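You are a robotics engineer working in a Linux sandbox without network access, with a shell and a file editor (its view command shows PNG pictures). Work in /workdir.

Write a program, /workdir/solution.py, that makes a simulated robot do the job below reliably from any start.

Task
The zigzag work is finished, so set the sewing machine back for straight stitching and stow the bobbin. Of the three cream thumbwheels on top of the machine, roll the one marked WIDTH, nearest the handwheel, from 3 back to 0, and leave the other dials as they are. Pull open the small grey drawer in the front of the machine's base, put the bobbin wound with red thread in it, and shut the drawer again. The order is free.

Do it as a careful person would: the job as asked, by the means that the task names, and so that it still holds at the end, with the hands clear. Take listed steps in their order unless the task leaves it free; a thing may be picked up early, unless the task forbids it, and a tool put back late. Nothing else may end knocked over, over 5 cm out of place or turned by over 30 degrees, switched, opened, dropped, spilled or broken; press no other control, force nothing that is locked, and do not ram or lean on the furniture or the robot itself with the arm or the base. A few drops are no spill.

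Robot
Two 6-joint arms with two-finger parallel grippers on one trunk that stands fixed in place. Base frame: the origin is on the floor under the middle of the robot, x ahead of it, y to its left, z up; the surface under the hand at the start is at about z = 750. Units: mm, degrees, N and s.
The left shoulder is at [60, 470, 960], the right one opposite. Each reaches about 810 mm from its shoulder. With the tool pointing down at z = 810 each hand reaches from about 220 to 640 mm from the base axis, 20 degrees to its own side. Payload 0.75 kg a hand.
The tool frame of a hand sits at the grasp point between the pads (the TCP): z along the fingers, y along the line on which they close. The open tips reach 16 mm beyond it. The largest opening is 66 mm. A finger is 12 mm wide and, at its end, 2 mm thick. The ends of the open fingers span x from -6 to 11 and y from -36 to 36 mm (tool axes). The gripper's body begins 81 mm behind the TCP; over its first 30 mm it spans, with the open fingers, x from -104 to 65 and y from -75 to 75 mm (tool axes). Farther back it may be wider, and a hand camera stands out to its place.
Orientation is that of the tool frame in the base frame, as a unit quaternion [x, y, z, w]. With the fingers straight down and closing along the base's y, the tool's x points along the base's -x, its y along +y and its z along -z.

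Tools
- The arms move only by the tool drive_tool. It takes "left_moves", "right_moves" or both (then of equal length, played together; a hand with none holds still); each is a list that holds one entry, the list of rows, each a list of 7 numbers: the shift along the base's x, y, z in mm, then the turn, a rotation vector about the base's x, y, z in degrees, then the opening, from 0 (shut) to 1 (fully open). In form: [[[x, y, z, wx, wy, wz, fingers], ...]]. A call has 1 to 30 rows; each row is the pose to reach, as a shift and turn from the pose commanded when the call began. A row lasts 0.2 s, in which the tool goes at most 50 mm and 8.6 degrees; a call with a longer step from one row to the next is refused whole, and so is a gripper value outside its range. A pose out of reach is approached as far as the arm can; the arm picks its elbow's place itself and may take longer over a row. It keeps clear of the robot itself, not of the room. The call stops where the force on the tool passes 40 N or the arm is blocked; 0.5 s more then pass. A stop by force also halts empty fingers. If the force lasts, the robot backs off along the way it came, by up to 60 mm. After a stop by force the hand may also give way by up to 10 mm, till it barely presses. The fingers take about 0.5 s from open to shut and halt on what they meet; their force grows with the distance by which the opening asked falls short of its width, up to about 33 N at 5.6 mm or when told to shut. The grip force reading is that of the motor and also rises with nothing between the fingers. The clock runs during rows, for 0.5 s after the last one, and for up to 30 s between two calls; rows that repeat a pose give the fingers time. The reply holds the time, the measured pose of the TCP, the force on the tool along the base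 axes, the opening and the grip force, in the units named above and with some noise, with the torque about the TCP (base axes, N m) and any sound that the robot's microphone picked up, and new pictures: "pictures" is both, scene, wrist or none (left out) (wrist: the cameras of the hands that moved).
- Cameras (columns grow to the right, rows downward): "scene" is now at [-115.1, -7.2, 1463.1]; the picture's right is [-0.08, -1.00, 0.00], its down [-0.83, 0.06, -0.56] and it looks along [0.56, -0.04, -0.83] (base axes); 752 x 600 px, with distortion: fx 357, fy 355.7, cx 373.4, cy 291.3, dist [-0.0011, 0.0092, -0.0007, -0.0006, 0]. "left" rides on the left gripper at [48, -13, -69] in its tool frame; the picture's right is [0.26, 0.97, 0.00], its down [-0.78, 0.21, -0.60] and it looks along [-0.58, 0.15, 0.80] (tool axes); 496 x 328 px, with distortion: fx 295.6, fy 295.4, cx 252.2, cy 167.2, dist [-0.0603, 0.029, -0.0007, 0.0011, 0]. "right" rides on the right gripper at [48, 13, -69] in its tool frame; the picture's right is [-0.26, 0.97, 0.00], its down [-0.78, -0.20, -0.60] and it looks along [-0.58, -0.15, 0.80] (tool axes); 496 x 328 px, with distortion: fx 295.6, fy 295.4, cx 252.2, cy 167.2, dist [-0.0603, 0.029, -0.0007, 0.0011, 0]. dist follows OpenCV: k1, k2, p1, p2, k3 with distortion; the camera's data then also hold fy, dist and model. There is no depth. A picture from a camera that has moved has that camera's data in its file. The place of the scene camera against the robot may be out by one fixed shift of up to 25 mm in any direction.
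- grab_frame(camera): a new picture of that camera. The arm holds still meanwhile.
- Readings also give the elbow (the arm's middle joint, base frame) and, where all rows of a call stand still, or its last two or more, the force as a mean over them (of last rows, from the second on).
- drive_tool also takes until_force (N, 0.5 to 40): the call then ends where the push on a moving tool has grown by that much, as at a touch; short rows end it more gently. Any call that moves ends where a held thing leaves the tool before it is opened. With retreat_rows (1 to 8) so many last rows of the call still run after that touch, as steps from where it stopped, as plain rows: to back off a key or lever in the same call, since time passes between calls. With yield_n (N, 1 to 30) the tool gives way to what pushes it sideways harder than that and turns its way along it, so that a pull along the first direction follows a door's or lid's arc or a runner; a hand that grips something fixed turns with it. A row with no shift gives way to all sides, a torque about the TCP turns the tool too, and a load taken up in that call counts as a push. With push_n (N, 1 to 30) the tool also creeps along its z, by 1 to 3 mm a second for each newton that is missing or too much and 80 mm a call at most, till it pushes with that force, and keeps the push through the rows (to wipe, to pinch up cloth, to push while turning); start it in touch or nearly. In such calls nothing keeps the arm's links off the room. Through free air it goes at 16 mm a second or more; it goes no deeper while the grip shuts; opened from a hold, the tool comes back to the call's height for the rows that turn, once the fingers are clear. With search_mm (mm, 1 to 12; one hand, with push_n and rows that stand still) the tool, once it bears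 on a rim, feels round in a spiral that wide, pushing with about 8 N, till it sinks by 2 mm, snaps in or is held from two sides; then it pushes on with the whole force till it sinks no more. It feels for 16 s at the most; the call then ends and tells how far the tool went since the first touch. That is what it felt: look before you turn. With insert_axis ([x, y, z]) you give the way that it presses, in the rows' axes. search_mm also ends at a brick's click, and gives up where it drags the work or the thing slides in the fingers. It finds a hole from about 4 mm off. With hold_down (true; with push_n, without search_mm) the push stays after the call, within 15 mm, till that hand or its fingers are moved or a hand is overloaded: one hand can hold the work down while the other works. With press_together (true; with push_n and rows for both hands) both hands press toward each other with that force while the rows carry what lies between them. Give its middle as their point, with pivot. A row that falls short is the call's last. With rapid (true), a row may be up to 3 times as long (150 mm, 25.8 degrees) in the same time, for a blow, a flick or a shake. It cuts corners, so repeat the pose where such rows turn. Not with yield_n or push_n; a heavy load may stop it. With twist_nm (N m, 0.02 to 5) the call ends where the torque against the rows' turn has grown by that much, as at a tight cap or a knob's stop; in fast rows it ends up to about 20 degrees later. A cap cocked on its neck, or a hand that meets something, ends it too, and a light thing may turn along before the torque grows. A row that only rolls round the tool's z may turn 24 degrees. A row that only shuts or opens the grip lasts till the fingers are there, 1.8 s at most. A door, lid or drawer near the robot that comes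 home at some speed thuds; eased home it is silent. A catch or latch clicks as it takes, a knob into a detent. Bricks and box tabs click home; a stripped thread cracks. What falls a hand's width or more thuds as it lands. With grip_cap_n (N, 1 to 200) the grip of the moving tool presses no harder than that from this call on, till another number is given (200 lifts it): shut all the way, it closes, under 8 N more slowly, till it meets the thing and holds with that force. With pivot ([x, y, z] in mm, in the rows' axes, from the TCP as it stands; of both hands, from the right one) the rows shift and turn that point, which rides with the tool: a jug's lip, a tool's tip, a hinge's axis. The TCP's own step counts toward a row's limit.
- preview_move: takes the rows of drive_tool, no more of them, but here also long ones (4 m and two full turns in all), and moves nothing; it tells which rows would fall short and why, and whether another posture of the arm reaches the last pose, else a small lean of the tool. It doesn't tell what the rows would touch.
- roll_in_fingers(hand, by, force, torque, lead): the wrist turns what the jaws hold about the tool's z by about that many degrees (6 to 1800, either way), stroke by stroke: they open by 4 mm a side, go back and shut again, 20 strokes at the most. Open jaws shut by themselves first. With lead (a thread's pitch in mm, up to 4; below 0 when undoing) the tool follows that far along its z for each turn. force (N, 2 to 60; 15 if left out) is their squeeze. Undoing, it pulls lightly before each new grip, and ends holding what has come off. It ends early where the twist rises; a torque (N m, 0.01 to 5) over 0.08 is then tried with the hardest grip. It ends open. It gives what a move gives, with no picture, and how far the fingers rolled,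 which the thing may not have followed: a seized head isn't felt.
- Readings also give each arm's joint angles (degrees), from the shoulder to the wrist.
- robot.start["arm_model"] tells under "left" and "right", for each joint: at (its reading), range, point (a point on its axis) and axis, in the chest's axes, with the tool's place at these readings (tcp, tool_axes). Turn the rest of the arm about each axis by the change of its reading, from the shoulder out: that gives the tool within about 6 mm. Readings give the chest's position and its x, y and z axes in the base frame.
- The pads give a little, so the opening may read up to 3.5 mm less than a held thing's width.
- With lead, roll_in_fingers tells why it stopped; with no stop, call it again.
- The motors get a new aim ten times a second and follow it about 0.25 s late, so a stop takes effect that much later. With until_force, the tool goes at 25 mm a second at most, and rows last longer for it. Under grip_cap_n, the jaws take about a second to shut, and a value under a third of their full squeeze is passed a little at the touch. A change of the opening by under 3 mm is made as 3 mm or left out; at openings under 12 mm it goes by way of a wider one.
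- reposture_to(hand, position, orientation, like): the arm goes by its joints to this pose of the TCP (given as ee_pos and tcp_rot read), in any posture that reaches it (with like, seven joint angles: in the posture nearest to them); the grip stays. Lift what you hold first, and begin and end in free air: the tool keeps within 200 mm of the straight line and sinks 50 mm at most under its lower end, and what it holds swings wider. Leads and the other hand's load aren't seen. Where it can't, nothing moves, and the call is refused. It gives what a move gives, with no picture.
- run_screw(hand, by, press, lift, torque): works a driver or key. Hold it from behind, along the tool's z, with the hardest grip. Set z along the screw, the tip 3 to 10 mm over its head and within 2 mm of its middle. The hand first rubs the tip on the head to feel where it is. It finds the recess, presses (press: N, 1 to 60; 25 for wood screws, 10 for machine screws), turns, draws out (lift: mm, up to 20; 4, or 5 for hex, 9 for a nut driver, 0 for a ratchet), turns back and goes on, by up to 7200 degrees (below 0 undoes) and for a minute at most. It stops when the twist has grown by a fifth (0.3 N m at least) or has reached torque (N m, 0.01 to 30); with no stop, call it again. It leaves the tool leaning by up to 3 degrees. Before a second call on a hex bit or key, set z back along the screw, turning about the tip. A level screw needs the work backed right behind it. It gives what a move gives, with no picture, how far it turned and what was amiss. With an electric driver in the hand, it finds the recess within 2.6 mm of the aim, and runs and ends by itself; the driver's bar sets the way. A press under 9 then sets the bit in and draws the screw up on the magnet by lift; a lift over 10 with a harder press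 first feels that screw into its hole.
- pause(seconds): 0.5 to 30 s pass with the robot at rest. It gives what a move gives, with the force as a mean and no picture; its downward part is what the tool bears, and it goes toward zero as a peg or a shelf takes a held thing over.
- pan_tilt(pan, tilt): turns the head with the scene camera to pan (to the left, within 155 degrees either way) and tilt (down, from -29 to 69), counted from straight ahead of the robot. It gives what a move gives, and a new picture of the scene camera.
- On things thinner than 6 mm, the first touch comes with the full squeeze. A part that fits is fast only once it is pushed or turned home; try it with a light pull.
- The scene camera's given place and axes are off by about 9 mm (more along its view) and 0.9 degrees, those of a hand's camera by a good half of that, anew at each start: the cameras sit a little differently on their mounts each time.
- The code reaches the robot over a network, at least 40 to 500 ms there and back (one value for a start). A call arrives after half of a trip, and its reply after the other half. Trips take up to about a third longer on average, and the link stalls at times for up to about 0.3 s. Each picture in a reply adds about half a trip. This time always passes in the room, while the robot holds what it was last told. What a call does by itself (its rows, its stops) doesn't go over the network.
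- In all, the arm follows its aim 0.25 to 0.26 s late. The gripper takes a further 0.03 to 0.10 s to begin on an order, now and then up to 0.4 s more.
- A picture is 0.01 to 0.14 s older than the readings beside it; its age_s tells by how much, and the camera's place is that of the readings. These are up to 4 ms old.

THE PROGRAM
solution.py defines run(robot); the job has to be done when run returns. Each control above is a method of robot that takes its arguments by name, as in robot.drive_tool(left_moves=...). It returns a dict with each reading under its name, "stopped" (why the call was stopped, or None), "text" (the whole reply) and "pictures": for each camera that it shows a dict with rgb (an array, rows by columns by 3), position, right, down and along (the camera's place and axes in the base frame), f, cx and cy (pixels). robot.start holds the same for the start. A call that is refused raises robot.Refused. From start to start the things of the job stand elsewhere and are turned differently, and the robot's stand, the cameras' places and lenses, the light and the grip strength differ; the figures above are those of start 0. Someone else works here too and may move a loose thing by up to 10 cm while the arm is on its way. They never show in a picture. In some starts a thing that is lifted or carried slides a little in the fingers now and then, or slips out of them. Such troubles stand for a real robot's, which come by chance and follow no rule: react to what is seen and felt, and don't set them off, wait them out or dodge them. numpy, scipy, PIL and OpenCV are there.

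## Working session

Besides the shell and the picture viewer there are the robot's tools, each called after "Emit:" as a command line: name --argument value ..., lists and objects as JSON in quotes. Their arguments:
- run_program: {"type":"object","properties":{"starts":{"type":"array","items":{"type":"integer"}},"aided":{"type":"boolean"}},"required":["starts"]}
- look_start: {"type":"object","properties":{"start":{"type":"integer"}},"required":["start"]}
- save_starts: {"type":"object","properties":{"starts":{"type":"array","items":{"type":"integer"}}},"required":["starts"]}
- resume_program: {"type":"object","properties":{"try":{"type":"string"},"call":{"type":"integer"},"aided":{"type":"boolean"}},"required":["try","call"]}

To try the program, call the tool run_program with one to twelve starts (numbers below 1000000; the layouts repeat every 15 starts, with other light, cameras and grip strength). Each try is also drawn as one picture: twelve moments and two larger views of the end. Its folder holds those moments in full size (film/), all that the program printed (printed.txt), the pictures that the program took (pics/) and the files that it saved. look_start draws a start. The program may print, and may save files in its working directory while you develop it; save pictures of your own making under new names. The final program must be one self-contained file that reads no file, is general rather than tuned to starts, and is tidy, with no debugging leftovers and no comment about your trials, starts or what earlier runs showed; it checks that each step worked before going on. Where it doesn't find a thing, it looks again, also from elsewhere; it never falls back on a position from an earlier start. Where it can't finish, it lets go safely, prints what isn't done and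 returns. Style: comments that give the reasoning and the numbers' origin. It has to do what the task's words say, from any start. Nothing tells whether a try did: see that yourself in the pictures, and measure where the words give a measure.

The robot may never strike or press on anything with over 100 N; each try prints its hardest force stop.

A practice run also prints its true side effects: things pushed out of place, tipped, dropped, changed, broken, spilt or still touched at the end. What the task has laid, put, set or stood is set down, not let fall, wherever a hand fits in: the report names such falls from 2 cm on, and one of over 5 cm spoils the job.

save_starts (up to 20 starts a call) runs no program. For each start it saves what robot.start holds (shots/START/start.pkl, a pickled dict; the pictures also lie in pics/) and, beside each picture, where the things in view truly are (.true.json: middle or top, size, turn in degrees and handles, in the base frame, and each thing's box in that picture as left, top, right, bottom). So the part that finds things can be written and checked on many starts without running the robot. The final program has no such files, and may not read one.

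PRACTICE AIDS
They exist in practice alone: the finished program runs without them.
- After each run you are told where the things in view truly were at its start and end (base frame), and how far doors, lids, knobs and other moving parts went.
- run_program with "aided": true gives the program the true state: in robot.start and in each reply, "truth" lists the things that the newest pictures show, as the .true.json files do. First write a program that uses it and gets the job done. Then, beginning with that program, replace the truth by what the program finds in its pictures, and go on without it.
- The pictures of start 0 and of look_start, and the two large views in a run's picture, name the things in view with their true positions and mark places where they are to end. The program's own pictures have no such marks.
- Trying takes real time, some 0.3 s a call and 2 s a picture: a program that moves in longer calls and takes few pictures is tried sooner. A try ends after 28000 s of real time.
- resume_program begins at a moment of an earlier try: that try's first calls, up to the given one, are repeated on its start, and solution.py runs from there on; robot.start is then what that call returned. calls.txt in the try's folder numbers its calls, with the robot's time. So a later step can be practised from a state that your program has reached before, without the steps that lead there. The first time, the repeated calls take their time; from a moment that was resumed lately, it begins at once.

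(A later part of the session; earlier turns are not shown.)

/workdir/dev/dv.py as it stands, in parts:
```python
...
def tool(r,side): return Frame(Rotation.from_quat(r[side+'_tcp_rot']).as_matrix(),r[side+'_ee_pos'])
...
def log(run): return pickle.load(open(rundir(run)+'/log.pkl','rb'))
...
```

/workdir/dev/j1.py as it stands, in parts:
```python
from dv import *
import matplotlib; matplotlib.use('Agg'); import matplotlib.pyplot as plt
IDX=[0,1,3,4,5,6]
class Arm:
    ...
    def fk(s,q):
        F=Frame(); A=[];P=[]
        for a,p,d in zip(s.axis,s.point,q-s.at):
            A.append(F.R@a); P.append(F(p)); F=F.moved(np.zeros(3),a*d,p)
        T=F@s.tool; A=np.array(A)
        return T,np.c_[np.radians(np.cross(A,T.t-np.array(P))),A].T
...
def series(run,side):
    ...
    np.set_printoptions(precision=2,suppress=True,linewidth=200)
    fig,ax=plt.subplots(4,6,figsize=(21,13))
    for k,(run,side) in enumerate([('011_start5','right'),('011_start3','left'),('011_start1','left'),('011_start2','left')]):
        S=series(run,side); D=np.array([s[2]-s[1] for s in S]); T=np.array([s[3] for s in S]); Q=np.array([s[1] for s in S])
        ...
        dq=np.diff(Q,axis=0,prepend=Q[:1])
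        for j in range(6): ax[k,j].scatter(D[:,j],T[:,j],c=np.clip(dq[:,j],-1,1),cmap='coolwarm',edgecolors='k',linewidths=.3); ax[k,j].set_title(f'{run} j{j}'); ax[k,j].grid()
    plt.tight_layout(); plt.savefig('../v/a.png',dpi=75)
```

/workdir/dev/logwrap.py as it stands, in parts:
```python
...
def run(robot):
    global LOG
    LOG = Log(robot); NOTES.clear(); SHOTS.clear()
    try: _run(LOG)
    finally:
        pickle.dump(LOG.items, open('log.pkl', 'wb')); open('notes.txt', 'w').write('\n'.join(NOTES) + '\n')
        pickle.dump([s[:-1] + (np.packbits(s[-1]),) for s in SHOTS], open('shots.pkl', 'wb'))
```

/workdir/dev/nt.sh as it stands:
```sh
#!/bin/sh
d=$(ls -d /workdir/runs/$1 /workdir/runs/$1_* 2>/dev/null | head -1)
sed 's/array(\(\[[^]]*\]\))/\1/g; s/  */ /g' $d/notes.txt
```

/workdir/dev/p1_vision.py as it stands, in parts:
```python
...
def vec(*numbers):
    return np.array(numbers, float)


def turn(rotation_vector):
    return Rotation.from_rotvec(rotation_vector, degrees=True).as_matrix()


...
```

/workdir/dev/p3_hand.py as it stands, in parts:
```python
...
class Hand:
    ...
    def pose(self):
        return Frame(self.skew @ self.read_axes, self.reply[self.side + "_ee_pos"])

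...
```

View /workdir/v/a.png

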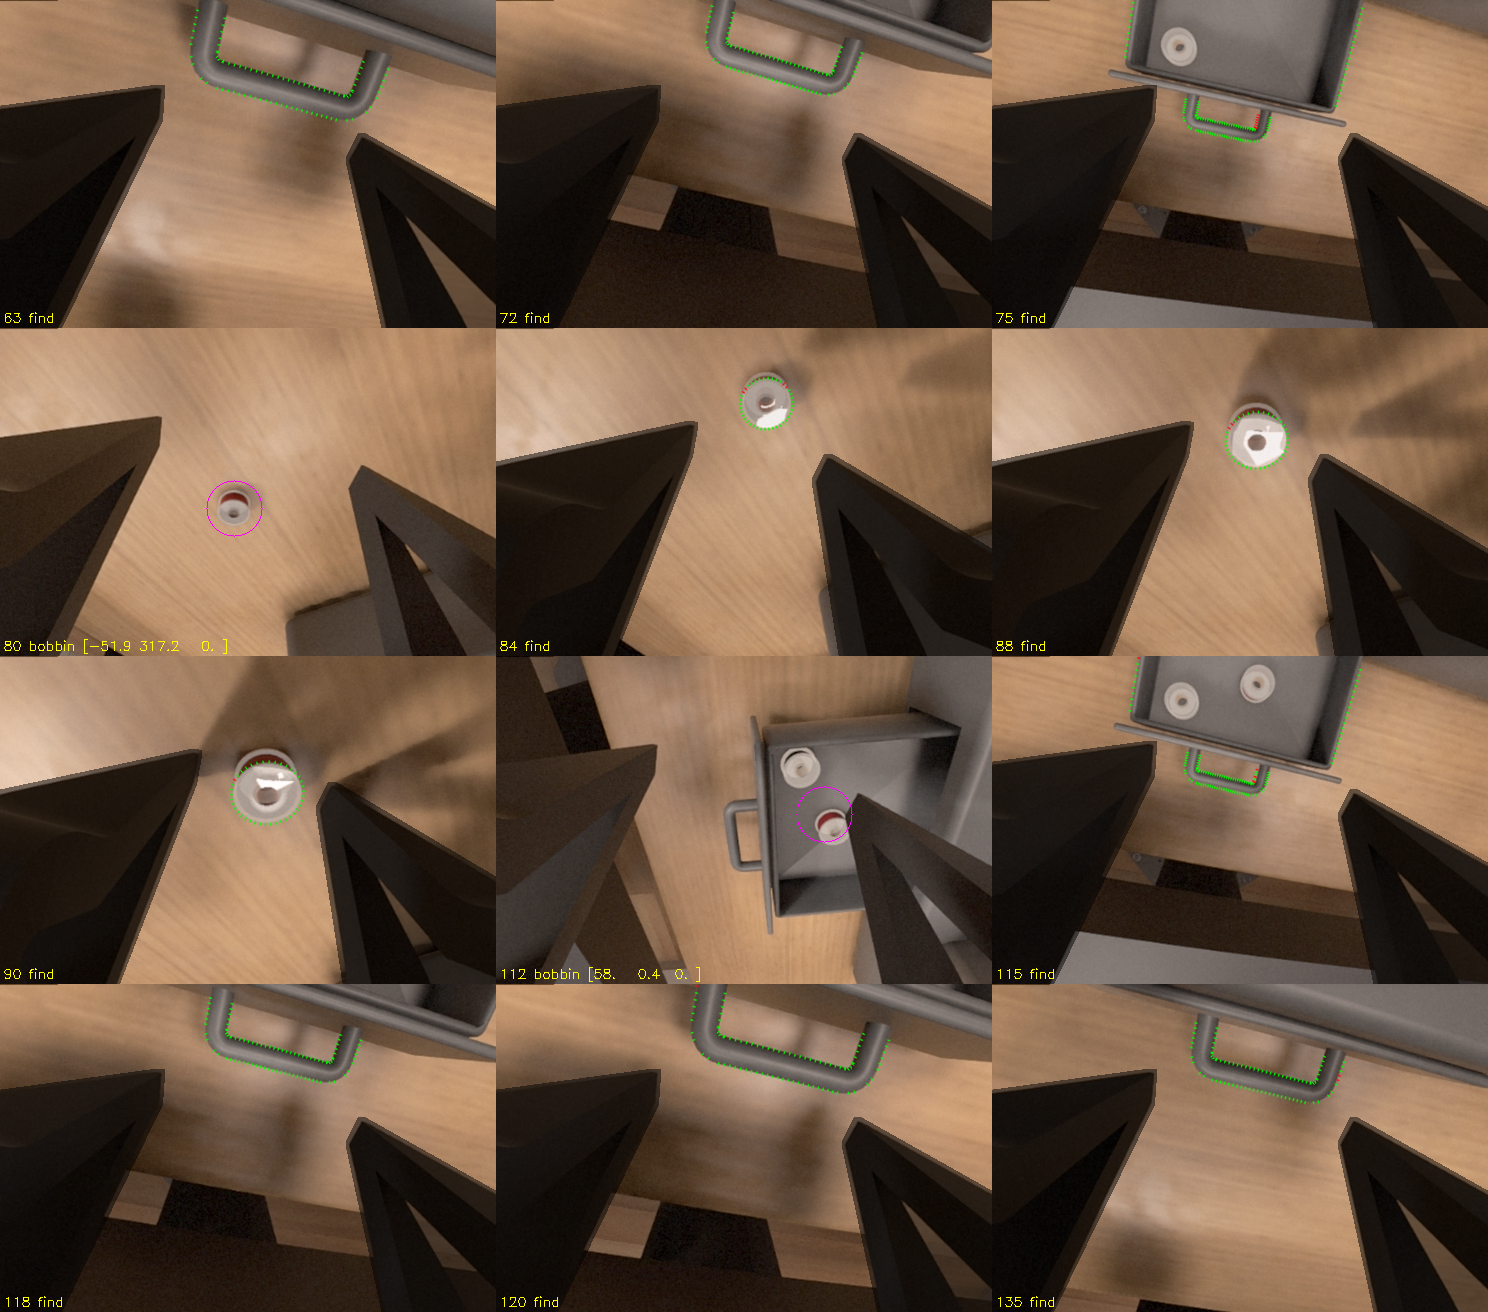

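```bash
cd /workdir/dev && python3 - <<'E'
s=open('j1.py').read()
s=s.replace("import matplotlib; matplotlib.use('Agg'); import matplotlib.pyplot as plt\n","""def scat(x,y,c,title,w=270,h=230):
    im=np.full((h,w,3),255,np.uint8); X=np.abs(x).max()*1.1; Y=np.abs(y).max()*1.1
    cv2.line(im,(w//2,0),(w//2,h),(180,180,180)); cv2.line(im,(0,h//2),(w,h//2),(180,180,180)); cv2.rectangle(im,(0,0),(w-1,h-1),(0,0,0))
    for a,b,k in zip(x,y,c): cv2.circle(im,(int(w/2*(1+a/X)),int(h/2*(1-b/Y))),2,(0,0,255) if k>.25 else (255,0,0) if k<-.25 else (0,170,0),-1)
    cv2.putText(im,'%s x%.2f y%.2f'%(title,X,Y),(3,14),0,.42,(0,0,0),1,cv2.LINE_AA); return im
""")
s=s.replace("    fig,ax=plt.subplots(4,6,figsize=(21,13))\n","    rows=[]\n")
s=s[:s.index("        for j in range(6): ax")]+"""        rows.append(np.hstack([scat(D[:,j],T[:,j],dq[:,j],f'{run[9:]} j{j}') for j in range(6)]))
    cv2.imwrite('../v/a.png',np.vstack(rows))
"""
open('j1.py','w').write(s)
E
python3 j1.py
```

```text
011_start5 1 fk err [0.07 0.08 0.22] [0.07 0.2  0.08]
011_start3 92 fk err [0.62 0.69 0.66] [0.13 0.13 0.17]
011_start1 82 fk err [0.59 0.7  0.75] [0.17 0.17 0.17]
011_start2 87 fk err [0.71 0.59 0.72] [0.15 0.14 0.17]
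```

View /workdir/v/a.png

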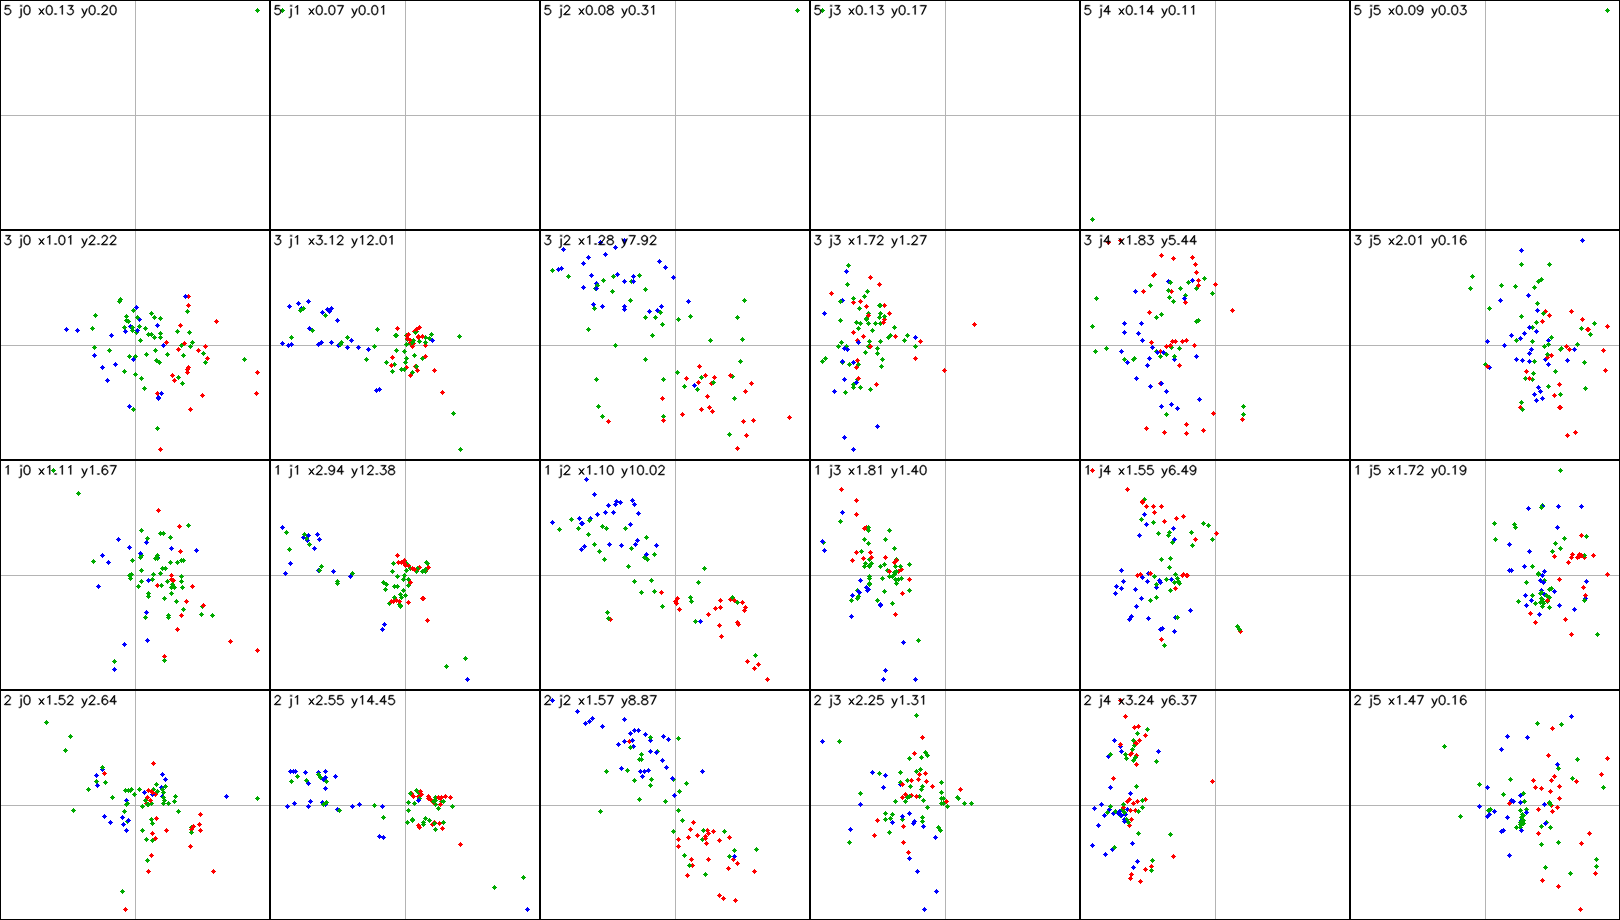

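```bash
cd /workdir/dev && cat > j2.py <<'E'
from j1 import *
np.set_printoptions(precision=1,suppress=True,linewidth=200,formatter={'float':lambda v:'%5.1f'%v})
run,side=sys.argv[1:3]
S=series(run,side); L=log(run); q0=S[0][1]
for i,q,qc,tau,_,_,mv in S:
    if mv: print('%3d'%i,'q',q[:3],'dq',q-q0,'lag',qc-q,'F',np.array(L[i][2][side+'_wrist_force']), len(L[i][1][side+'_moves'][0]))
    q0=q
E
python3 j2.py 011_start3 left
```

```text
 94 q [ 62.9  -6.4 108.1] dq [  0.0   0.0   0.0   0.0   0.0   0.0] lag [  0.1   0.6  -0.7  -0.5  -0.5  -0.2] F [ -4.2  10.6  -3.8] 14
 96 q [ 78.1  28.6  91.1] dq [ 15.2  35.0 -17.0 -36.0 -13.8 -54.6] lag [  0.2   0.2  -0.9  -1.2  -0.3   0.5] F [ -3.1  14.1   2.2] 15
 98 q [ 70.9  33.1  90.8] dq [ -7.2   4.5  -0.3   7.8  -8.8  -7.0] lag [ -0.2   0.1  -0.5  -0.9  -0.6   0.8] F [ -6.7  14.0   2.1] 4
100 q [ 63.5  37.6  82.8] dq [ -7.2   4.4  -7.8  20.1   1.8 -19.2] lag [ -0.2   0.2  -0.8  -0.8  -0.2   0.1] F [ -7.2  13.6   1.1] 4
102 q [ 63.3  40.4  82.8] dq [ -0.1   2.8   0.1  -0.6  -3.2   0.8] lag [  0.0   0.1   0.1  -1.2  -0.6   0.9] F [  1.9  -4.3   5.3] 3
103 q [ 63.3  40.6  83.3] dq [  0.0   0.2   0.5   0.1  -0.1  -0.2] lag [  0.2  -0.3   0.7  -1.6  -1.2   1.6] F [  2.1  -4.3   4.5] 2
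105 q [ 61.3  42.4  80.3] dq [ -2.0   1.8  -3.1   0.5   1.1  -2.4] lag [ -0.0  -0.2  -0.1  -1.2  -0.8   0.9] F [ -9.9  16.2   2.4] 4
106 q [ 61.1  42.6  79.3] dq [ -0.2   0.2  -1.0   0.2   0.6  -0.6] lag [  0.0  -0.2  -0.1  -1.2  -0.8   0.9] F [-10.6  15.8   3.6] 2
108 q [ 66.7  38.7  87.0] dq [  5.6  -3.9   7.8  -2.0  -2.5   7.6] lag [  0.9  -0.6   0.6  -1.3  -0.5   1.8] F [  9.2 -15.1   3.9] 11
109 q [ 70.4  36.9  90.5] dq [  3.7  -1.8   3.5  -0.9  -0.5   4.6] lag [  0.9  -0.7   0.7  -1.2  -0.7   1.8] F [  7.6 -11.9   5.7] 7
111 q [ 73.2  34.4  91.7] dq [  2.7  -2.6   1.3   0.8   3.7   1.4] lag [  0.3  -2.2   0.2  -1.1  -0.7   1.1] F [  3.6  -7.2  -7.0] 4
112 q [ 72.9  34.0  89.6] dq [ -0.3  -0.4  -2.1   0.7   2.5  -1.4] lag [ -0.0  -2.4  -0.2  -1.0  -0.7   0.6] F [ -1.1   1.2  -8.3] 3
115 q [ 73.9  28.0  87.5] dq [  1.0  -6.0  -2.0  -8.8   6.3   1.7] lag [  0.2  -2.5   0.1  -1.3  -0.9   1.0] F [  1.3   2.2  -9.4] 4
117 q [ 29.2 -13.8 134.7] dq [-44.7 -41.8  47.2  25.2  -3.7  -9.4] lag [ -0.4  -0.8   0.3  -0.6  -0.6   0.0] F [ 10.5  -7.0  -1.9] 11
118 q [ 27.4 -13.6 137.7] dq [ -1.8   0.2   3.0   0.0  -4.2  -1.7] lag [ -0.2   0.4   0.3  -0.7  -0.8   0.4] F [  1.3  -1.6   6.8] 2
119 q [ 27.1 -10.8 137.0] dq [ -0.3   2.8  -0.7   0.5   1.4  -1.7] lag [  0.0   0.3  -0.5  -0.7  -0.4   0.7] F [-11.4   3.3  -1.4] 2
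120 q [ 15.9  25.3 100.1] dq [-11.2  36.1 -36.9   0.0   1.0 -11.0] lag [ -0.3   0.0  -0.4  -0.8  -0.6   0.2] F [-13.7   4.2   1.1] 10
123 q [ 25.0  24.0 109.8] dq [  9.1  -1.6  10.1   0.1  -7.1   9.2] lag [  0.5  -1.7   0.1  -0.9  -0.7   1.1] F [ 14.4  -6.2  -6.2] 10
124 q [ 25.9  23.5 108.9] dq [  0.9  -0.5  -0.9   0.0   1.8   0.9] lag [  0.4  -1.9  -0.2  -0.8  -0.6   0.9] F [ -1.0   2.1  -9.0] 3
126 q [ 25.3  25.0 108.7] dq [ -0.7   1.5  -0.1   0.0  -3.0  -0.5] lag [  0.2   0.1  -0.3  -0.8  -1.1   0.7] F [-10.4   3.6   4.6] 4
127 q [ 25.1  26.2 109.1] dq [ -0.2   1.2   0.4   0.0  -2.3  -0.2] lag [  0.1   0.2   0.5  -0.9  -1.3   0.7] F [  2.7  -1.9   5.2] 3
128 q [ 25.1  26.2 110.7] dq [  0.0   0.0   1.6   0.0  -1.3   0.0] lag [  0.1   0.0   0.3  -1.0  -1.2   0.8] F [  5.3  -2.3   2.8] 2
130 q [ 25.1  28.4 110.8] dq [  0.0   2.2   0.1   0.0  -2.3   0.0] lag [ -0.0   0.5  -0.2  -1.1  -1.0   0.8] F [ -3.4   0.5   5.6] 3
131 q [ 24.9  28.8 110.7] dq [ -0.2   0.4  -0.1   0.0   0.0  -0.4] lag [ -0.1   0.5  -0.6  -1.0  -0.9   0.8] F [-13.8   4.1   7.1] 2
132 q [ 24.6  28.9 110.3] dq [ -0.3   0.1  -0.4   0.0   0.1  -0.2] lag [  0.2   0.5  -0.7  -1.1  -0.6   1.0] F [-11.7   5.0   4.8] 2
135 q [ 24.3  28.1 110.0] dq [ -0.1  -0.9   0.0   0.0   2.5   0.0] lag [  0.4  -1.6  -0.6  -1.0  -0.5   1.1] F [  3.3  -1.3  -8.7] 3
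136 q [ 24.3  27.3 108.3] dq [  0.0  -0.8  -1.7   0.0   2.7   0.0] lag [  0.4  -1.7  -0.8  -0.9  -0.4   0.9] F [ -2.9   1.2  -9.1] 3
137 q [ 32.2  15.3 128.0] dq [  7.9 -12.0  19.7   0.1  -8.5   7.7] lag [  0.4  -1.2   0.3  -1.1  -0.9   1.3] F [ 10.7  -4.4  -6.5] 8
138 q [ 32.4  15.2 130.4] dq [  0.2  -0.1   2.4   0.0  -2.7   0.2] lag [  0.4  -0.7  -0.1  -1.3  -0.7   1.5] F [  8.6  -6.1  -4.3] 2
139 q [ 57.6  25.6 112.4] dq [ 25.2  10.4 -18.0 -20.3  -0.6  -4.0] lag [  0.5   0.1  -0.4  -1.5  -0.4   1.4] F [ -6.2  11.5   3.1] 13
140 q [ 58.3  22.0 111.4] dq [  0.7  -3.6  -1.0   2.4   6.4  -2.7] lag [  0.4  -1.7  -0.5  -1.2  -0.5   1.2] F [  0.0   2.1  -8.7] 5
141 q [ 58.3  21.2 109.4] dq [  0.0  -0.8  -2.0   0.9   2.7  -1.2] lag [  0.3  -1.8  -0.5  -1.1  -0.4   0.9] F [  0.5   2.2  -9.3] 3
142 q [ 64.4  36.9  78.9] dq [  6.1  15.7 -30.5   2.2  13.9   1.1] lag [  0.4   0.4  -1.1  -0.9  -0.2   1.2] F [ -7.1  17.4   2.1] 11
143 q [ 64.7  38.2  78.9] dq [  0.3   1.3   0.0  -0.1  -1.2   1.0] lag [  0.3  -0.3   0.6  -1.3  -1.2   1.2] F [ -0.8   3.7   4.1] 3
144 q [ 64.7  38.2  80.4] dq [  0.0   0.0   1.5  -0.2  -1.1   0.2] lag [  0.1  -0.9   0.7  -1.2  -1.1   1.1] F [  4.4  -8.6   1.1] 2
145 q [ 64.7  38.2  80.4] dq [  0.0   0.0   0.0   0.0   0.3   0.0] lag [ -0.1  -1.3   0.3  -1.1  -0.7   0.8] F [ -0.9  -0.4  -2.1] 2
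146 q [ 64.6  39.9  80.5] dq [ -0.1   1.7   0.1  -0.5  -2.8   0.5] lag [ -0.0  -0.3   0.6  -1.3  -1.0   1.3] F [  0.4  -0.1   4.7] 4
147 q [ 64.5  40.0  82.2] dq [ -0.1   0.1   1.7  -0.4  -1.8   0.5] lag [  0.0   0.2   0.2  -1.3  -0.9   1.5] F [  1.1  -4.3   4.8] 3
148 q [ 64.4  41.1  82.4] dq [ -0.1   1.1   0.2  -0.5  -1.5   0.7] lag [  0.1   0.9   0.0  -1.2  -1.0   1.5] F [ -2.2   1.3  11.0] 4
149 q [ 64.4  41.3  82.4] dq [  0.0   0.2   0.0  -0.3  -0.5   0.3] lag [  0.3   1.1   0.2  -1.1  -1.2   1.8] F [ -1.1   1.5  15.5] 3
150 q [ 64.5  41.3  82.5] dq [  0.1   0.0   0.1  -0.4  -0.2   0.6] lag [  0.5   1.3   0.5  -0.9  -1.5   1.5] F [  1.6  -2.1  21.5] 2
152 q [ 64.9  38.6  82.5] dq [  0.3  -2.7   0.0   2.1   5.2  -1.3] lag [  0.4  -1.9  -0.1  -1.1  -0.4   0.8] F [  7.8 -17.0  -6.3] 6
153 q [ 64.9  37.7  78.2] dq [  0.0  -0.9  -4.3   0.9   5.5  -2.4] lag [  0.1  -2.2  -0.7  -0.8  -0.3   0.5] F [ -1.0   0.7  -9.2] 4
155 q [ 68.5  31.1  82.9] dq [  3.6  -6.6   4.7   0.1   2.0   3.3] lag [  0.6  -2.0  -0.1  -1.1  -0.2   1.1] F [  8.2 -17.6  -4.1] 4
156 q [ 61.1  26.5  91.7] dq [ -7.4  -4.6   8.8  12.7   1.2  57.6] lag [ -0.1  -1.5  -0.6  -0.4   0.4   0.5] F [  9.1 -16.7  -3.6] 12
159 q [ 72.9  26.6  87.5] dq [ 11.8   0.1  -4.3 -22.0  -2.4 -47.8] lag [  0.5  -0.4   0.2  -1.4  -0.9   0.8] F [  3.1  -5.9   3.5] 12
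160 q [ 73.4  26.9  88.2] dq [  0.5   0.3   0.7  -0.5  -1.4   0.7] lag [  0.5   0.0   0.4  -1.3  -0.7   1.3] F [  1.2  -3.2   4.9] 2
162 q [ 73.7  32.7  92.4] dq [  0.3   5.8   4.1   6.1  -7.7   0.3] lag [  0.2   0.3   0.1  -0.9  -0.8   0.6] F [  1.1  -3.2   5.3] 5
164 q [ 73.8  35.5  92.8] dq [  0.1   2.8   0.2  -0.6  -3.1   0.6] lag [ -0.1   0.7  -0.7  -1.1  -0.2   0.9] F [ -0.6  -4.1   4.9] 2
165 q [ 73.4  36.2  92.7] dq [ -0.4   0.7  -0.1   0.0   0.0  -0.1] lag [ -0.1   0.3  -1.2  -1.0  -0.1   0.5] F [ -5.7  15.2   4.5] 2
166 q [ 73.2  36.2  91.5] dq [ -0.2   0.0  -1.2   0.2   0.9  -0.6] lag [  0.0   0.3  -1.1  -0.8   0.0   0.6] F [ -5.1  15.6   2.2] 2
168 q [ 70.7  37.3  89.5] dq [ -2.5   1.1  -2.0   0.3   0.3  -2.9] lag [  0.0   0.3  -0.9  -0.8  -0.2   0.7] F [ -7.7  15.4   2.2] 4
170 q [ 65.3  40.2  83.9] dq [ -5.3   2.9  -5.5   1.0   1.2  -6.5] lag [ -0.0   0.3  -1.1  -1.0  -0.3   0.7] F [ -8.4  19.5   2.9] 10
171 q [ 62.0  42.6  79.1] dq [ -3.3   2.4  -4.8   0.7   1.4  -4.2] lag [  0.2   0.2  -0.8  -0.8  -0.3   0.8] F [-11.4  21.5   7.2] 6
172 q [ 61.7  42.9  78.6] dq [ -0.3   0.3  -0.5   0.1   0.3  -0.4] lag [  0.2   0.1  -0.7  -0.9  -0.6   0.9] F [-11.2  21.3   5.9] 5
173 q [ 61.4  43.2  78.0] dq [ -0.3   0.3  -0.6   0.1   0.3  -0.4] lag [  0.2   0.1  -0.6  -0.8  -0.7   0.7] F [-11.8  21.9   5.0] 5
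174 q [ 61.3  43.4  77.5] dq [ -0.1   0.2  -0.5   0.3   0.5  -0.3] lag [ -0.1   0.0  -0.5  -1.1  -1.3   0.7] F [-15.0  24.7   8.1] 5
175 q [ 61.3  43.6  77.2] dq [  0.0   0.2  -0.3   0.2   0.4  -0.2] lag [ -0.3   0.2  -0.7  -1.2  -1.4   0.5] F [-15.8  22.8   7.7] 5
176 q [ 61.3  43.6  77.2] dq [  0.0   0.0   0.0   0.1   0.0   0.0] lag [ -0.0  -0.1  -0.2  -1.3  -1.6   0.9] F [ -7.7  10.6   8.8] 2
178 q [ 62.7  41.9  77.9] dq [  1.4  -1.6   0.7   0.1   2.1   0.9] lag [  0.3  -2.8   1.1  -1.2  -0.9   1.0] F [  9.8 -16.3  -6.7] 4
179 q [ 63.1  39.5  78.4] dq [  0.4  -2.4   0.5   0.3   1.9   0.0] lag [  0.4  -2.7   0.6  -1.1  -0.7   0.7] F [  9.4 -17.4  -5.9] 3
181 q [ 64.6  34.8  77.6] dq [  1.5  -4.7  -0.9   0.8   6.2  -0.5] lag [  0.3  -2.7  -0.1  -1.0  -0.6   0.5] F [  0.2   2.2  -8.1] 4
182 q [ 69.9  29.5  80.2] dq [  5.3  -5.3   2.6  -0.1   3.0   4.3] lag [  0.4  -2.6   0.7  -1.2  -0.4   1.0] F [  8.7 -17.8  -3.2] 4
183 q [ 63.8  -5.0 104.1] dq [ -6.1 -34.5  23.9   3.1  11.8  81.0] lag [  0.0  -1.3   0.4  -0.0  -0.0   0.7] F [  6.3 -13.0   2.5] 14
184 q [ 62.0  -6.7 108.1] dq [ -1.8  -1.7   4.0   2.8  -4.4  -0.9] lag [  0.4  -1.1   0.2  -0.3  -0.2   0.3] F [  5.1 -13.2   3.7] 2
185 q [  2.0 -19.8  90.5] dq [-60.0 -13.1 -17.6   6.8  33.4  25.9] lag [ -0.5   0.6  -0.7   0.4   0.2   0.0] F [ -9.5  -1.1 -11.3] 14
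```

```bash
cd /workdir/dev && cat > j3.py <<'E'
from j1 import *
def series2(run,side):
    L=log(run); arm=Arm(L[0][2]['arm_model'][side]); out=[]
    for i,q,qc,*_ in series(run,side):
        r=L[i][2]; F,J=arm.fk(q); w=-200*F.R[:,2]
        Jw=J[:3]+np.radians(np.cross(J[3:].T,w)).T
        tau=Jw.T@np.array(r[side+'_wrist_force'])*180/np.pi/1000
        tau[3:]=(J[3:].T@np.array(r[side+'_torque']))[3:]
        out.append((i,q,qc,tau,np.hypot(*(F.t+w-arm.point[0])[:2]),_[-1]))
    return out
if __name__=='__main__':
  rows=[]
  for run,side in [('010','right'),('011_start3','right'),('011_start3','left'),('011_start1','left'),('011_start2','left')]:
    S=series2(run,side); D=np.array([s[2]-s[1] for s in S]); T=np.array([s[3] for s in S]); Q=np.array([s[1] for s in S]); dq=np.diff(Q,axis=0,prepend=Q[:1])
    rows.append(np.hstack([scat(D[:,j],T[:,j],dq[:,j],f'{run[9:]} j{j}') for j in range(6)]))
  cv2.imwrite('../v/a.png',np.vstack(rows))
E
python3 j3.py
```

```text
(no output)
```

View /workdir/v/a.png

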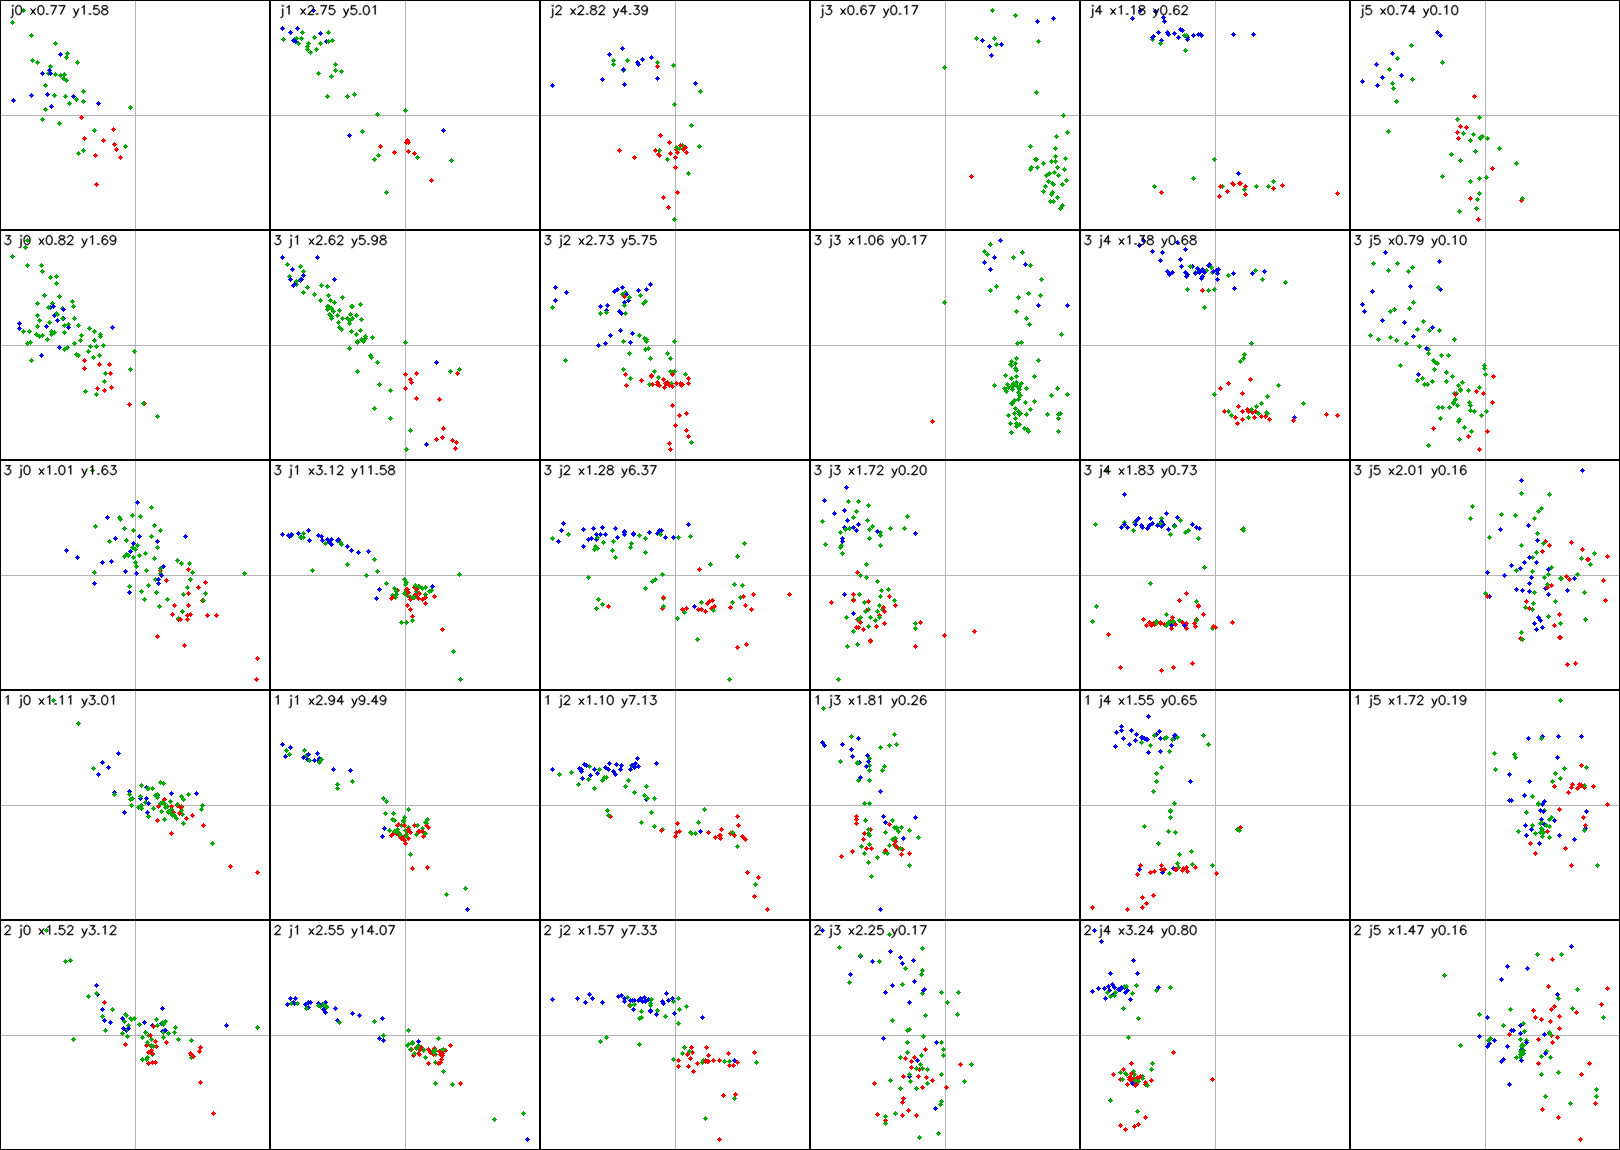

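```bash
cd /workdir/dev && cat > j4.py <<'E'
from j1 import *
np.set_printoptions(precision=2,suppress=True,linewidth=200)
def posture(side,pose):
    S=vec(60,470 if side=='left' else -470,960); a,b=305.8,300.0
    wrist=pose.t-200*pose.R[:,2]; span=wrist-S; d=np.linalg.norm(span); ax=np.cross([0,0,1],span); ax/=np.linalg.norm(ax)
    lift=math.degrees(math.acos(min(1,(a*a+d*d-b*b)/(2*a*d)))); E=S+a*turn(-lift*ax)@span/d
    return np.array([[0,0,1],ax,ax]),np.array([S,S,E]),wrist
data=[]
for run in ['010','011_start3','011_start1','011_start2','011_start5','011_start8','011_start14']:
  L=log(run)
  for side in ('left','right'):
    prev=L[0][2]; bad=False
    for i,(n,kw,r) in enumerate(L):
        if n!='drive_tool' or side+'_moves' not in kw: continue
        row=np.array(kw[side+'_moves'][0][-1]); T0,T1=tool(prev,side),tool(r,side)
        ok=not('out of reach' in r['text'] or r['stopped'])
        if ok and np.abs(row[:6]).max()>0 and prev[side+'_joint angles'][3]>45 and r[side+'_joint angles'][3]>45 and np.linalg.norm(row[:3])<120 and np.linalg.norm(row[3:6])<20:
            tw=[]
            for T,rr in ((T0,prev),(T1,r)):
                A,P,W=posture(side,T); tau=np.cross(A,W-P)@rr[side+'_wrist_force']/1000
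                tw.append(np.radians(np.cross(A,T.t-P))*-tau[:,None])
            data.append((run,side,i,row[:3]-(T1.t-T0.t),(tw[1]-tw[0]).T,np.linalg.norm(posture(side,T1)[1][2]-r[side+'_elbow'])))
        prev=r
print(len(data),'elbow err',np.max([d[5] for d in data]))
for sel in [None]+sorted({d[:2] for d in data}):
    D=[d for d in data if sel in (None,d[:2])]
    A=np.vstack([d[4] for d in D]); b=np.concatenate([d[3] for d in D]); w=np.ones(len(b))
    for _ in range(10):
        c=np.linalg.lstsq(A*w[:,None],b*w,rcond=None)[0]; res=b-A@c; w=1/np.sqrt(1+(res/2)**2)
    print(sel,len(D),'deg/Nm',c,'before',np.percentile(np.linalg.norm(b.reshape(-1,3),axis=1),[50,90,100]),'after',np.percentile(np.linalg.norm(res.reshape(-1,3),axis=1),[50,90,100]))
E
python3 j4.py
```

```text
432 elbow err 1.2038470358819922
None 432 deg/Nm [0.18 0.29 0.11] before [ 2.91 10.82 46.99] after [ 2.02  4.69 24.92]
('010', 'left') 52 deg/Nm [0.18 0.28 0.11] before [ 3.34 11.99 30.81] after [2.2  4.57 8.9 ]
('010', 'right') 31 deg/Nm [ 0.13  0.3  -0.01] before [ 2.15  3.94 15.04] after [1.36 2.79 5.74]
('011_start1', 'left') 51 deg/Nm [0.2  0.31 0.14] before [ 2.92 13.45 46.05] after [1.98 3.53 5.89]
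('011_start1', 'right') 20 deg/Nm [0.02 0.22 0.09] before [2.14 3.59 4.74] after [1.43 2.19 4.68]
('011_start2', 'left') 51 deg/Nm [0.25 0.3  0.16] before [ 4.16 14.15 46.99] after [ 2.27  5.07 11.3 ]
('011_start2', 'right') 27 deg/Nm [0.24 0.21 0.06] before [2.5  6.23 7.52] after [1.42 2.9  4.58]
('011_start3', 'left') 57 deg/Nm [0.23 0.28 0.14] before [ 3.97 13.65 33.45] after [ 2.68  6.68 25.47]
('011_start3', 'right') 70 deg/Nm [0.24 0.29 0.07] before [ 2.86  7.69 16.08] after [1.59 3.75 6.29]
('011_start5', 'right') 26 deg/Nm [0.01 0.16 0.05] before [2.49 3.02 3.19] after [1.4  2.37 3.08]
('011_start8', 'left') 12 deg/Nm [0.11 0.31 0.11] before [ 4.19 20.96 22.26] after [1.79 4.06 4.52]
('011_start8', 'right') 35 deg/Nm [0.23 0.25 0.09] before [ 3.    8.62 19.9 ] after [2.25 4.48 8.53]
```

```bash
cd /workdir/dev && cat > j5.py <<'E'
exec(open('j4.py').read().split('data=[]')[0])
for run in sys.argv[1:]:
  L=log(run)
  for side in ('left','right'):
    prev=L[0][2]; rec=[[[],[]] for _ in range(3)]
    for i,(n,kw,r) in enumerate(L):
        if n!='drive_tool' or side+'_moves' not in kw: continue
        A,P,W=posture(side,tool(r,side)); W0=posture(side,tool(prev,side))[2]; lev=np.cross(A,W-P)
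        dq=np.degrees(np.linalg.solve(lev.T,W-W0)); tau=lev@r[side+'_wrist_force']/1000
        if np.linalg.norm(W-W0)<100:
          for j in range(3):
            if abs(dq[j])>0.7: rec[j][int(dq[j]>0)].append((tau[j],np.hypot(*(W-P[0])[:2])))
        prev=r
    print('%-12s %-5s'%(run,side),' | '.join('%2d %5.2f %5.2f %5.2f'%(len(x),*np.percentile([v[0] for v in x],[15,50,85])) if x else ' '*20 for j in rec for x in j))
E
python3 j5.py 010 011_start1 011_start2 011_start3 011_start5 011_start8 011_start14; for r in 010 011_start1 011_start2 011_start3 011_start8; do echo $r; ./nt.sh $r | grep -E "wheel_angle|== zero" | cut -c1-50 | tr '\n' ';'; echo;  ./nt.sh $r | grep -A4 "== grip_handle" | grep shift | cut -c1-120; done
```

```text
010          left  11  0.11  0.40  1.11 |  9 -0.54 -0.30 -0.07 | 17  2.52  3.81  4.27 | 17 -2.59 -1.84 -1.06 | 15  2.29  2.64  2.84 | 17 -2.56 -1.98 -1.28
010          right  5  0.16  0.58  0.70 |  6 -0.67 -0.48 -0.16 |  4  3.21  3.23  3.52 |  7 -2.07 -1.62 -1.20 | 11  1.27  1.91  2.26 | 10 -1.42 -1.32 -1.19
011_start1   left   9  0.04  0.27  1.38 |  8 -0.95 -0.23  0.16 | 13  1.96  3.82  4.31 | 15 -2.63 -2.33 -1.75 | 15  1.99  2.41  2.57 | 17 -4.38 -1.90 -1.55
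011_start1   right  5  0.00  0.12  0.26 |  4 -0.47 -0.36 -0.26 |  4  3.08  3.16  3.46 |  8 -2.35 -1.63 -0.83 | 13  0.21  1.46  2.18 |  9 -1.47 -1.19 -1.06
011_start2   left  13  0.21  0.46  0.86 |  8 -0.69 -0.30 -0.13 | 19  2.68  3.77  3.97 | 15 -2.48 -2.21 -1.71 | 20  1.37  2.17  2.36 | 16 -2.03 -1.67 -1.15
011_start2   right  5  0.05  0.26  0.48 |  5 -0.89 -0.47 -0.32 |  4  3.55  3.77  3.88 |  9 -2.56 -1.66 -1.48 | 16  0.43  1.89  2.77 | 13 -1.58 -1.29 -0.94
011_start3   left  12  0.57  0.63  1.05 |  9 -0.76 -0.19  0.01 | 17  2.34  3.54  4.03 | 17 -2.42 -2.15 -1.36 | 18  2.05  2.42  2.60 | 16 -1.99 -1.86 -1.32
011_start3   right  6  0.18  0.35  0.53 |  7 -0.87 -0.64 -0.41 |  5  3.13  3.43  3.71 | 11 -4.86 -2.80 -1.66 | 20  0.58  2.03  2.80 | 16 -2.02 -1.91 -1.58
011_start5   left                       |                      |                      |                      |                      |                     
011_start5   right  9  0.15  0.45  0.79 |  9 -0.64 -0.36 -0.21 |  7  3.49  3.69  3.99 | 23 -2.28 -1.85  0.08 | 25 -0.88  0.93  1.86 | 24 -1.24 -0.85  0.66
011_start8   left   4  0.31  0.38  0.58 |  1 -0.33 -0.33 -0.33 |  7  3.00  4.31  4.50 |  6 -2.35 -2.25  4.32 |  7  1.56  2.15  2.50 |  6 -1.93 -1.79  1.23
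011_start8   right  6  0.02  0.35  0.56 |  6 -1.80 -0.39  0.10 |  8 -0.80  4.08  4.38 | 10 -6.82 -2.63 -2.07 | 13 -0.95  2.19  2.57 |  9 -3.66 -2.01 -1.23
011_start14  left                       |                      |                      |                      |                      |                     
011_start14  right  2  0.09  0.21  0.33 |  1  0.23  0.23  0.23 |  5 -1.95  2.98  3.52 |  8 -1.94 -1.48 -1.18 |  9 -0.72  0.35  1.53 | 11 -1.25 -0.85 -0.05
010
 10 wheel_angle 14.75 dial=43.8 awer=0.0 bob=[399.; 28 wheel_angle 13.75 dial=42.9 awer=0.0 bob=[399.; 48 wheel_angle 0.25 dial=-0.0 awer=0.0 bob=[399.0; 48 == zero_width None t 72.9;
 67 shift l [-60. -0.8 -0. ] tip [306.7 25.3 775. ] F [10.2, -14.3, 4.5]
 68 shift l [-33.4 -0.4 -0. ] tip [273.6 25.1 775.1] F [7.8, -13.4, 5.6]
 70 shift l [-18. -0.2 30. ] tip [249.5 24.9 792.6] F [5.4, -16.4, -6.6]
124 shift l [50. 0.7 0. ] tip [320.3 25.1 774.6] F [-10.3, 17.7, 3.1]
125 shift l [30.2 0.4 0. ] tip [349.4 25.1 774.3] F [-11.0, 19.3, 2.4]
126 shift l [3. 0. 0.] tip [353.2 25.1 774.4] F [-11.9, 19.5, 3.1]
127 shift l [3. 0. 0.] tip [355.4 25.2 774.4] F [-10.8, 14.6, 3.6]
011_start1
 10 wheel_angle 14.25 dial=43.8 awer=0.0 bob=[435.; 35 wheel_angle 14.0 dial=29.1 awer=0.0 bob=[435.0; 57 wheel_angle -1.0 dial=-0.0 awer=0.0 bob=[435.0; 57 == zero_width None t 84.1;
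 78 shift l [-60. -1.3 -0. ] tip [356.4 29.1 772.5] F [11.6, -14.8, 4.7]
 79 shift l [-31.8 -0.7 -0. ] tip [326.4 29.2 772.6] F [10.8, -14.5, 6.0]
 81 shift l [-18. -0.4 30. ] tip [300.2 31.5 784.8] F [6.5, -15.7, -8.7]
136 shift l [50. 1.1 0. ] tip [371. 29.3 772.1] F [-13.8, 18.8, 4.3]
137 shift l [30.2 0.6 0. ] tip [400.7 29. 772. ] F [-14.9, 19.8, 4.3]
138 shift l [3. 0.1 0. ] tip [402.5 28.9 772.1] F [-14.1, 18.5, 4.1]
139 shift l [3. 0.1 0. ] tip [405.9 29. 772.1] F [-14.0, 18.7, 5.2]
011_start2
 12 wheel_angle 14.75 dial=43.8 awer=0.0 bob=[468.; 36 wheel_angle 18.0 dial=17.0 awer=0.0 bob=[468.0; 59 wheel_angle -0.25 dial=-0.0 awer=0.0 bob=[468.; 59 == zero_width None t 73.1;
 81 shift l [-60. -0.4 -0. ] tip [360.4 36.6 770.9] F [12.3, -16.9, 1.6]
 82 shift l [-35.7 -0.2 -0. ] tip [325.6 36.8 771. ] F [12.1, -15.3, 2.2]
 84 shift l [-18. -0.1 30. ] tip [299.6 38.5 787.5] F [8.0, -15.1, -7.1]
136 shift l [50. 0.3 0. ] tip [371.4 35.4 770.9] F [-14.1, 19.1, 5.0]
137 shift l [30.3 0.2 0. ] tip [403. 34.9 770.6] F [-15.1, 21.0, 5.7]
138 shift l [3. 0. 0.] tip [404.4 35. 770.5] F [-15.3, 18.6, 5.6]
139 shift l [3. 0. 0.] tip [407.6 35. 770.7] F [-15.8, 18.4, 5.5]
011_start3
 11 wheel_angle 14.5 dial=43.8 awer=0.0 bob=[415.0; 39 wheel_angle 12.0 dial=41.4 awer=0.0 bob=[415.0; 63 wheel_angle 2.25 dial=1.5 awer=0.0 bob=[415.0,; 90 wheel_angle -0.5 dial=-0.0 awer=0.0 bob=[415.0; 90 == zero_width None t 128.4;
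108 shift l [-60. 0.1 -0. ] tip [309.7 30. 774.5] F [9.2, -15.1, 3.9]
109 shift l [-33.3 0.1 -0. ] tip [276.7 29.9 774.5] F [7.6, -11.9, 5.7]
111 shift l [-18. 0. 30.] tip [252. 34.9 789.7] F [3.6, -7.2, -7.0]
170 shift l [50. -0.1 0. ] tip [323.3 29.6 775.6] F [-8.4, 19.5, 2.9]
171 shift l [29.9 -0. 0. ] tip [355.7 29.6 775.3] F [-11.4, 21.5, 7.2]
172 shift l [ 3. -0. 0.] tip [358.4 29.5 775.4] F [-11.2, 21.3, 5.9]
173 shift l [ 3. -0. 0.] tip [361.5 29.8 775.3] F [-11.8, 21.9, 5.0]
011_start8
 11 wheel_angle 14.5 dial=43.8 awer=0.0 bob=[453.0; 33 wheel_angle 0.0 dial=-0.0 awer=0.0 bob=[453.0,; 33 == zero_width None t 40.3;
 50 shift r [-60. -0.4 -0. ] tip [360.7 -82.4 775. ] F [13.0, 12.7, 3.2]
 51 shift r [-35.8 -0.2 -0. ] tip [324.6 -82.4 775.3] F [11.7, 12.9, 3.5]
 53 shift r [-18. -0.1 30. ] tip [298.9 -85. 790.6] F [7.7, 13.4, -9.3]
```

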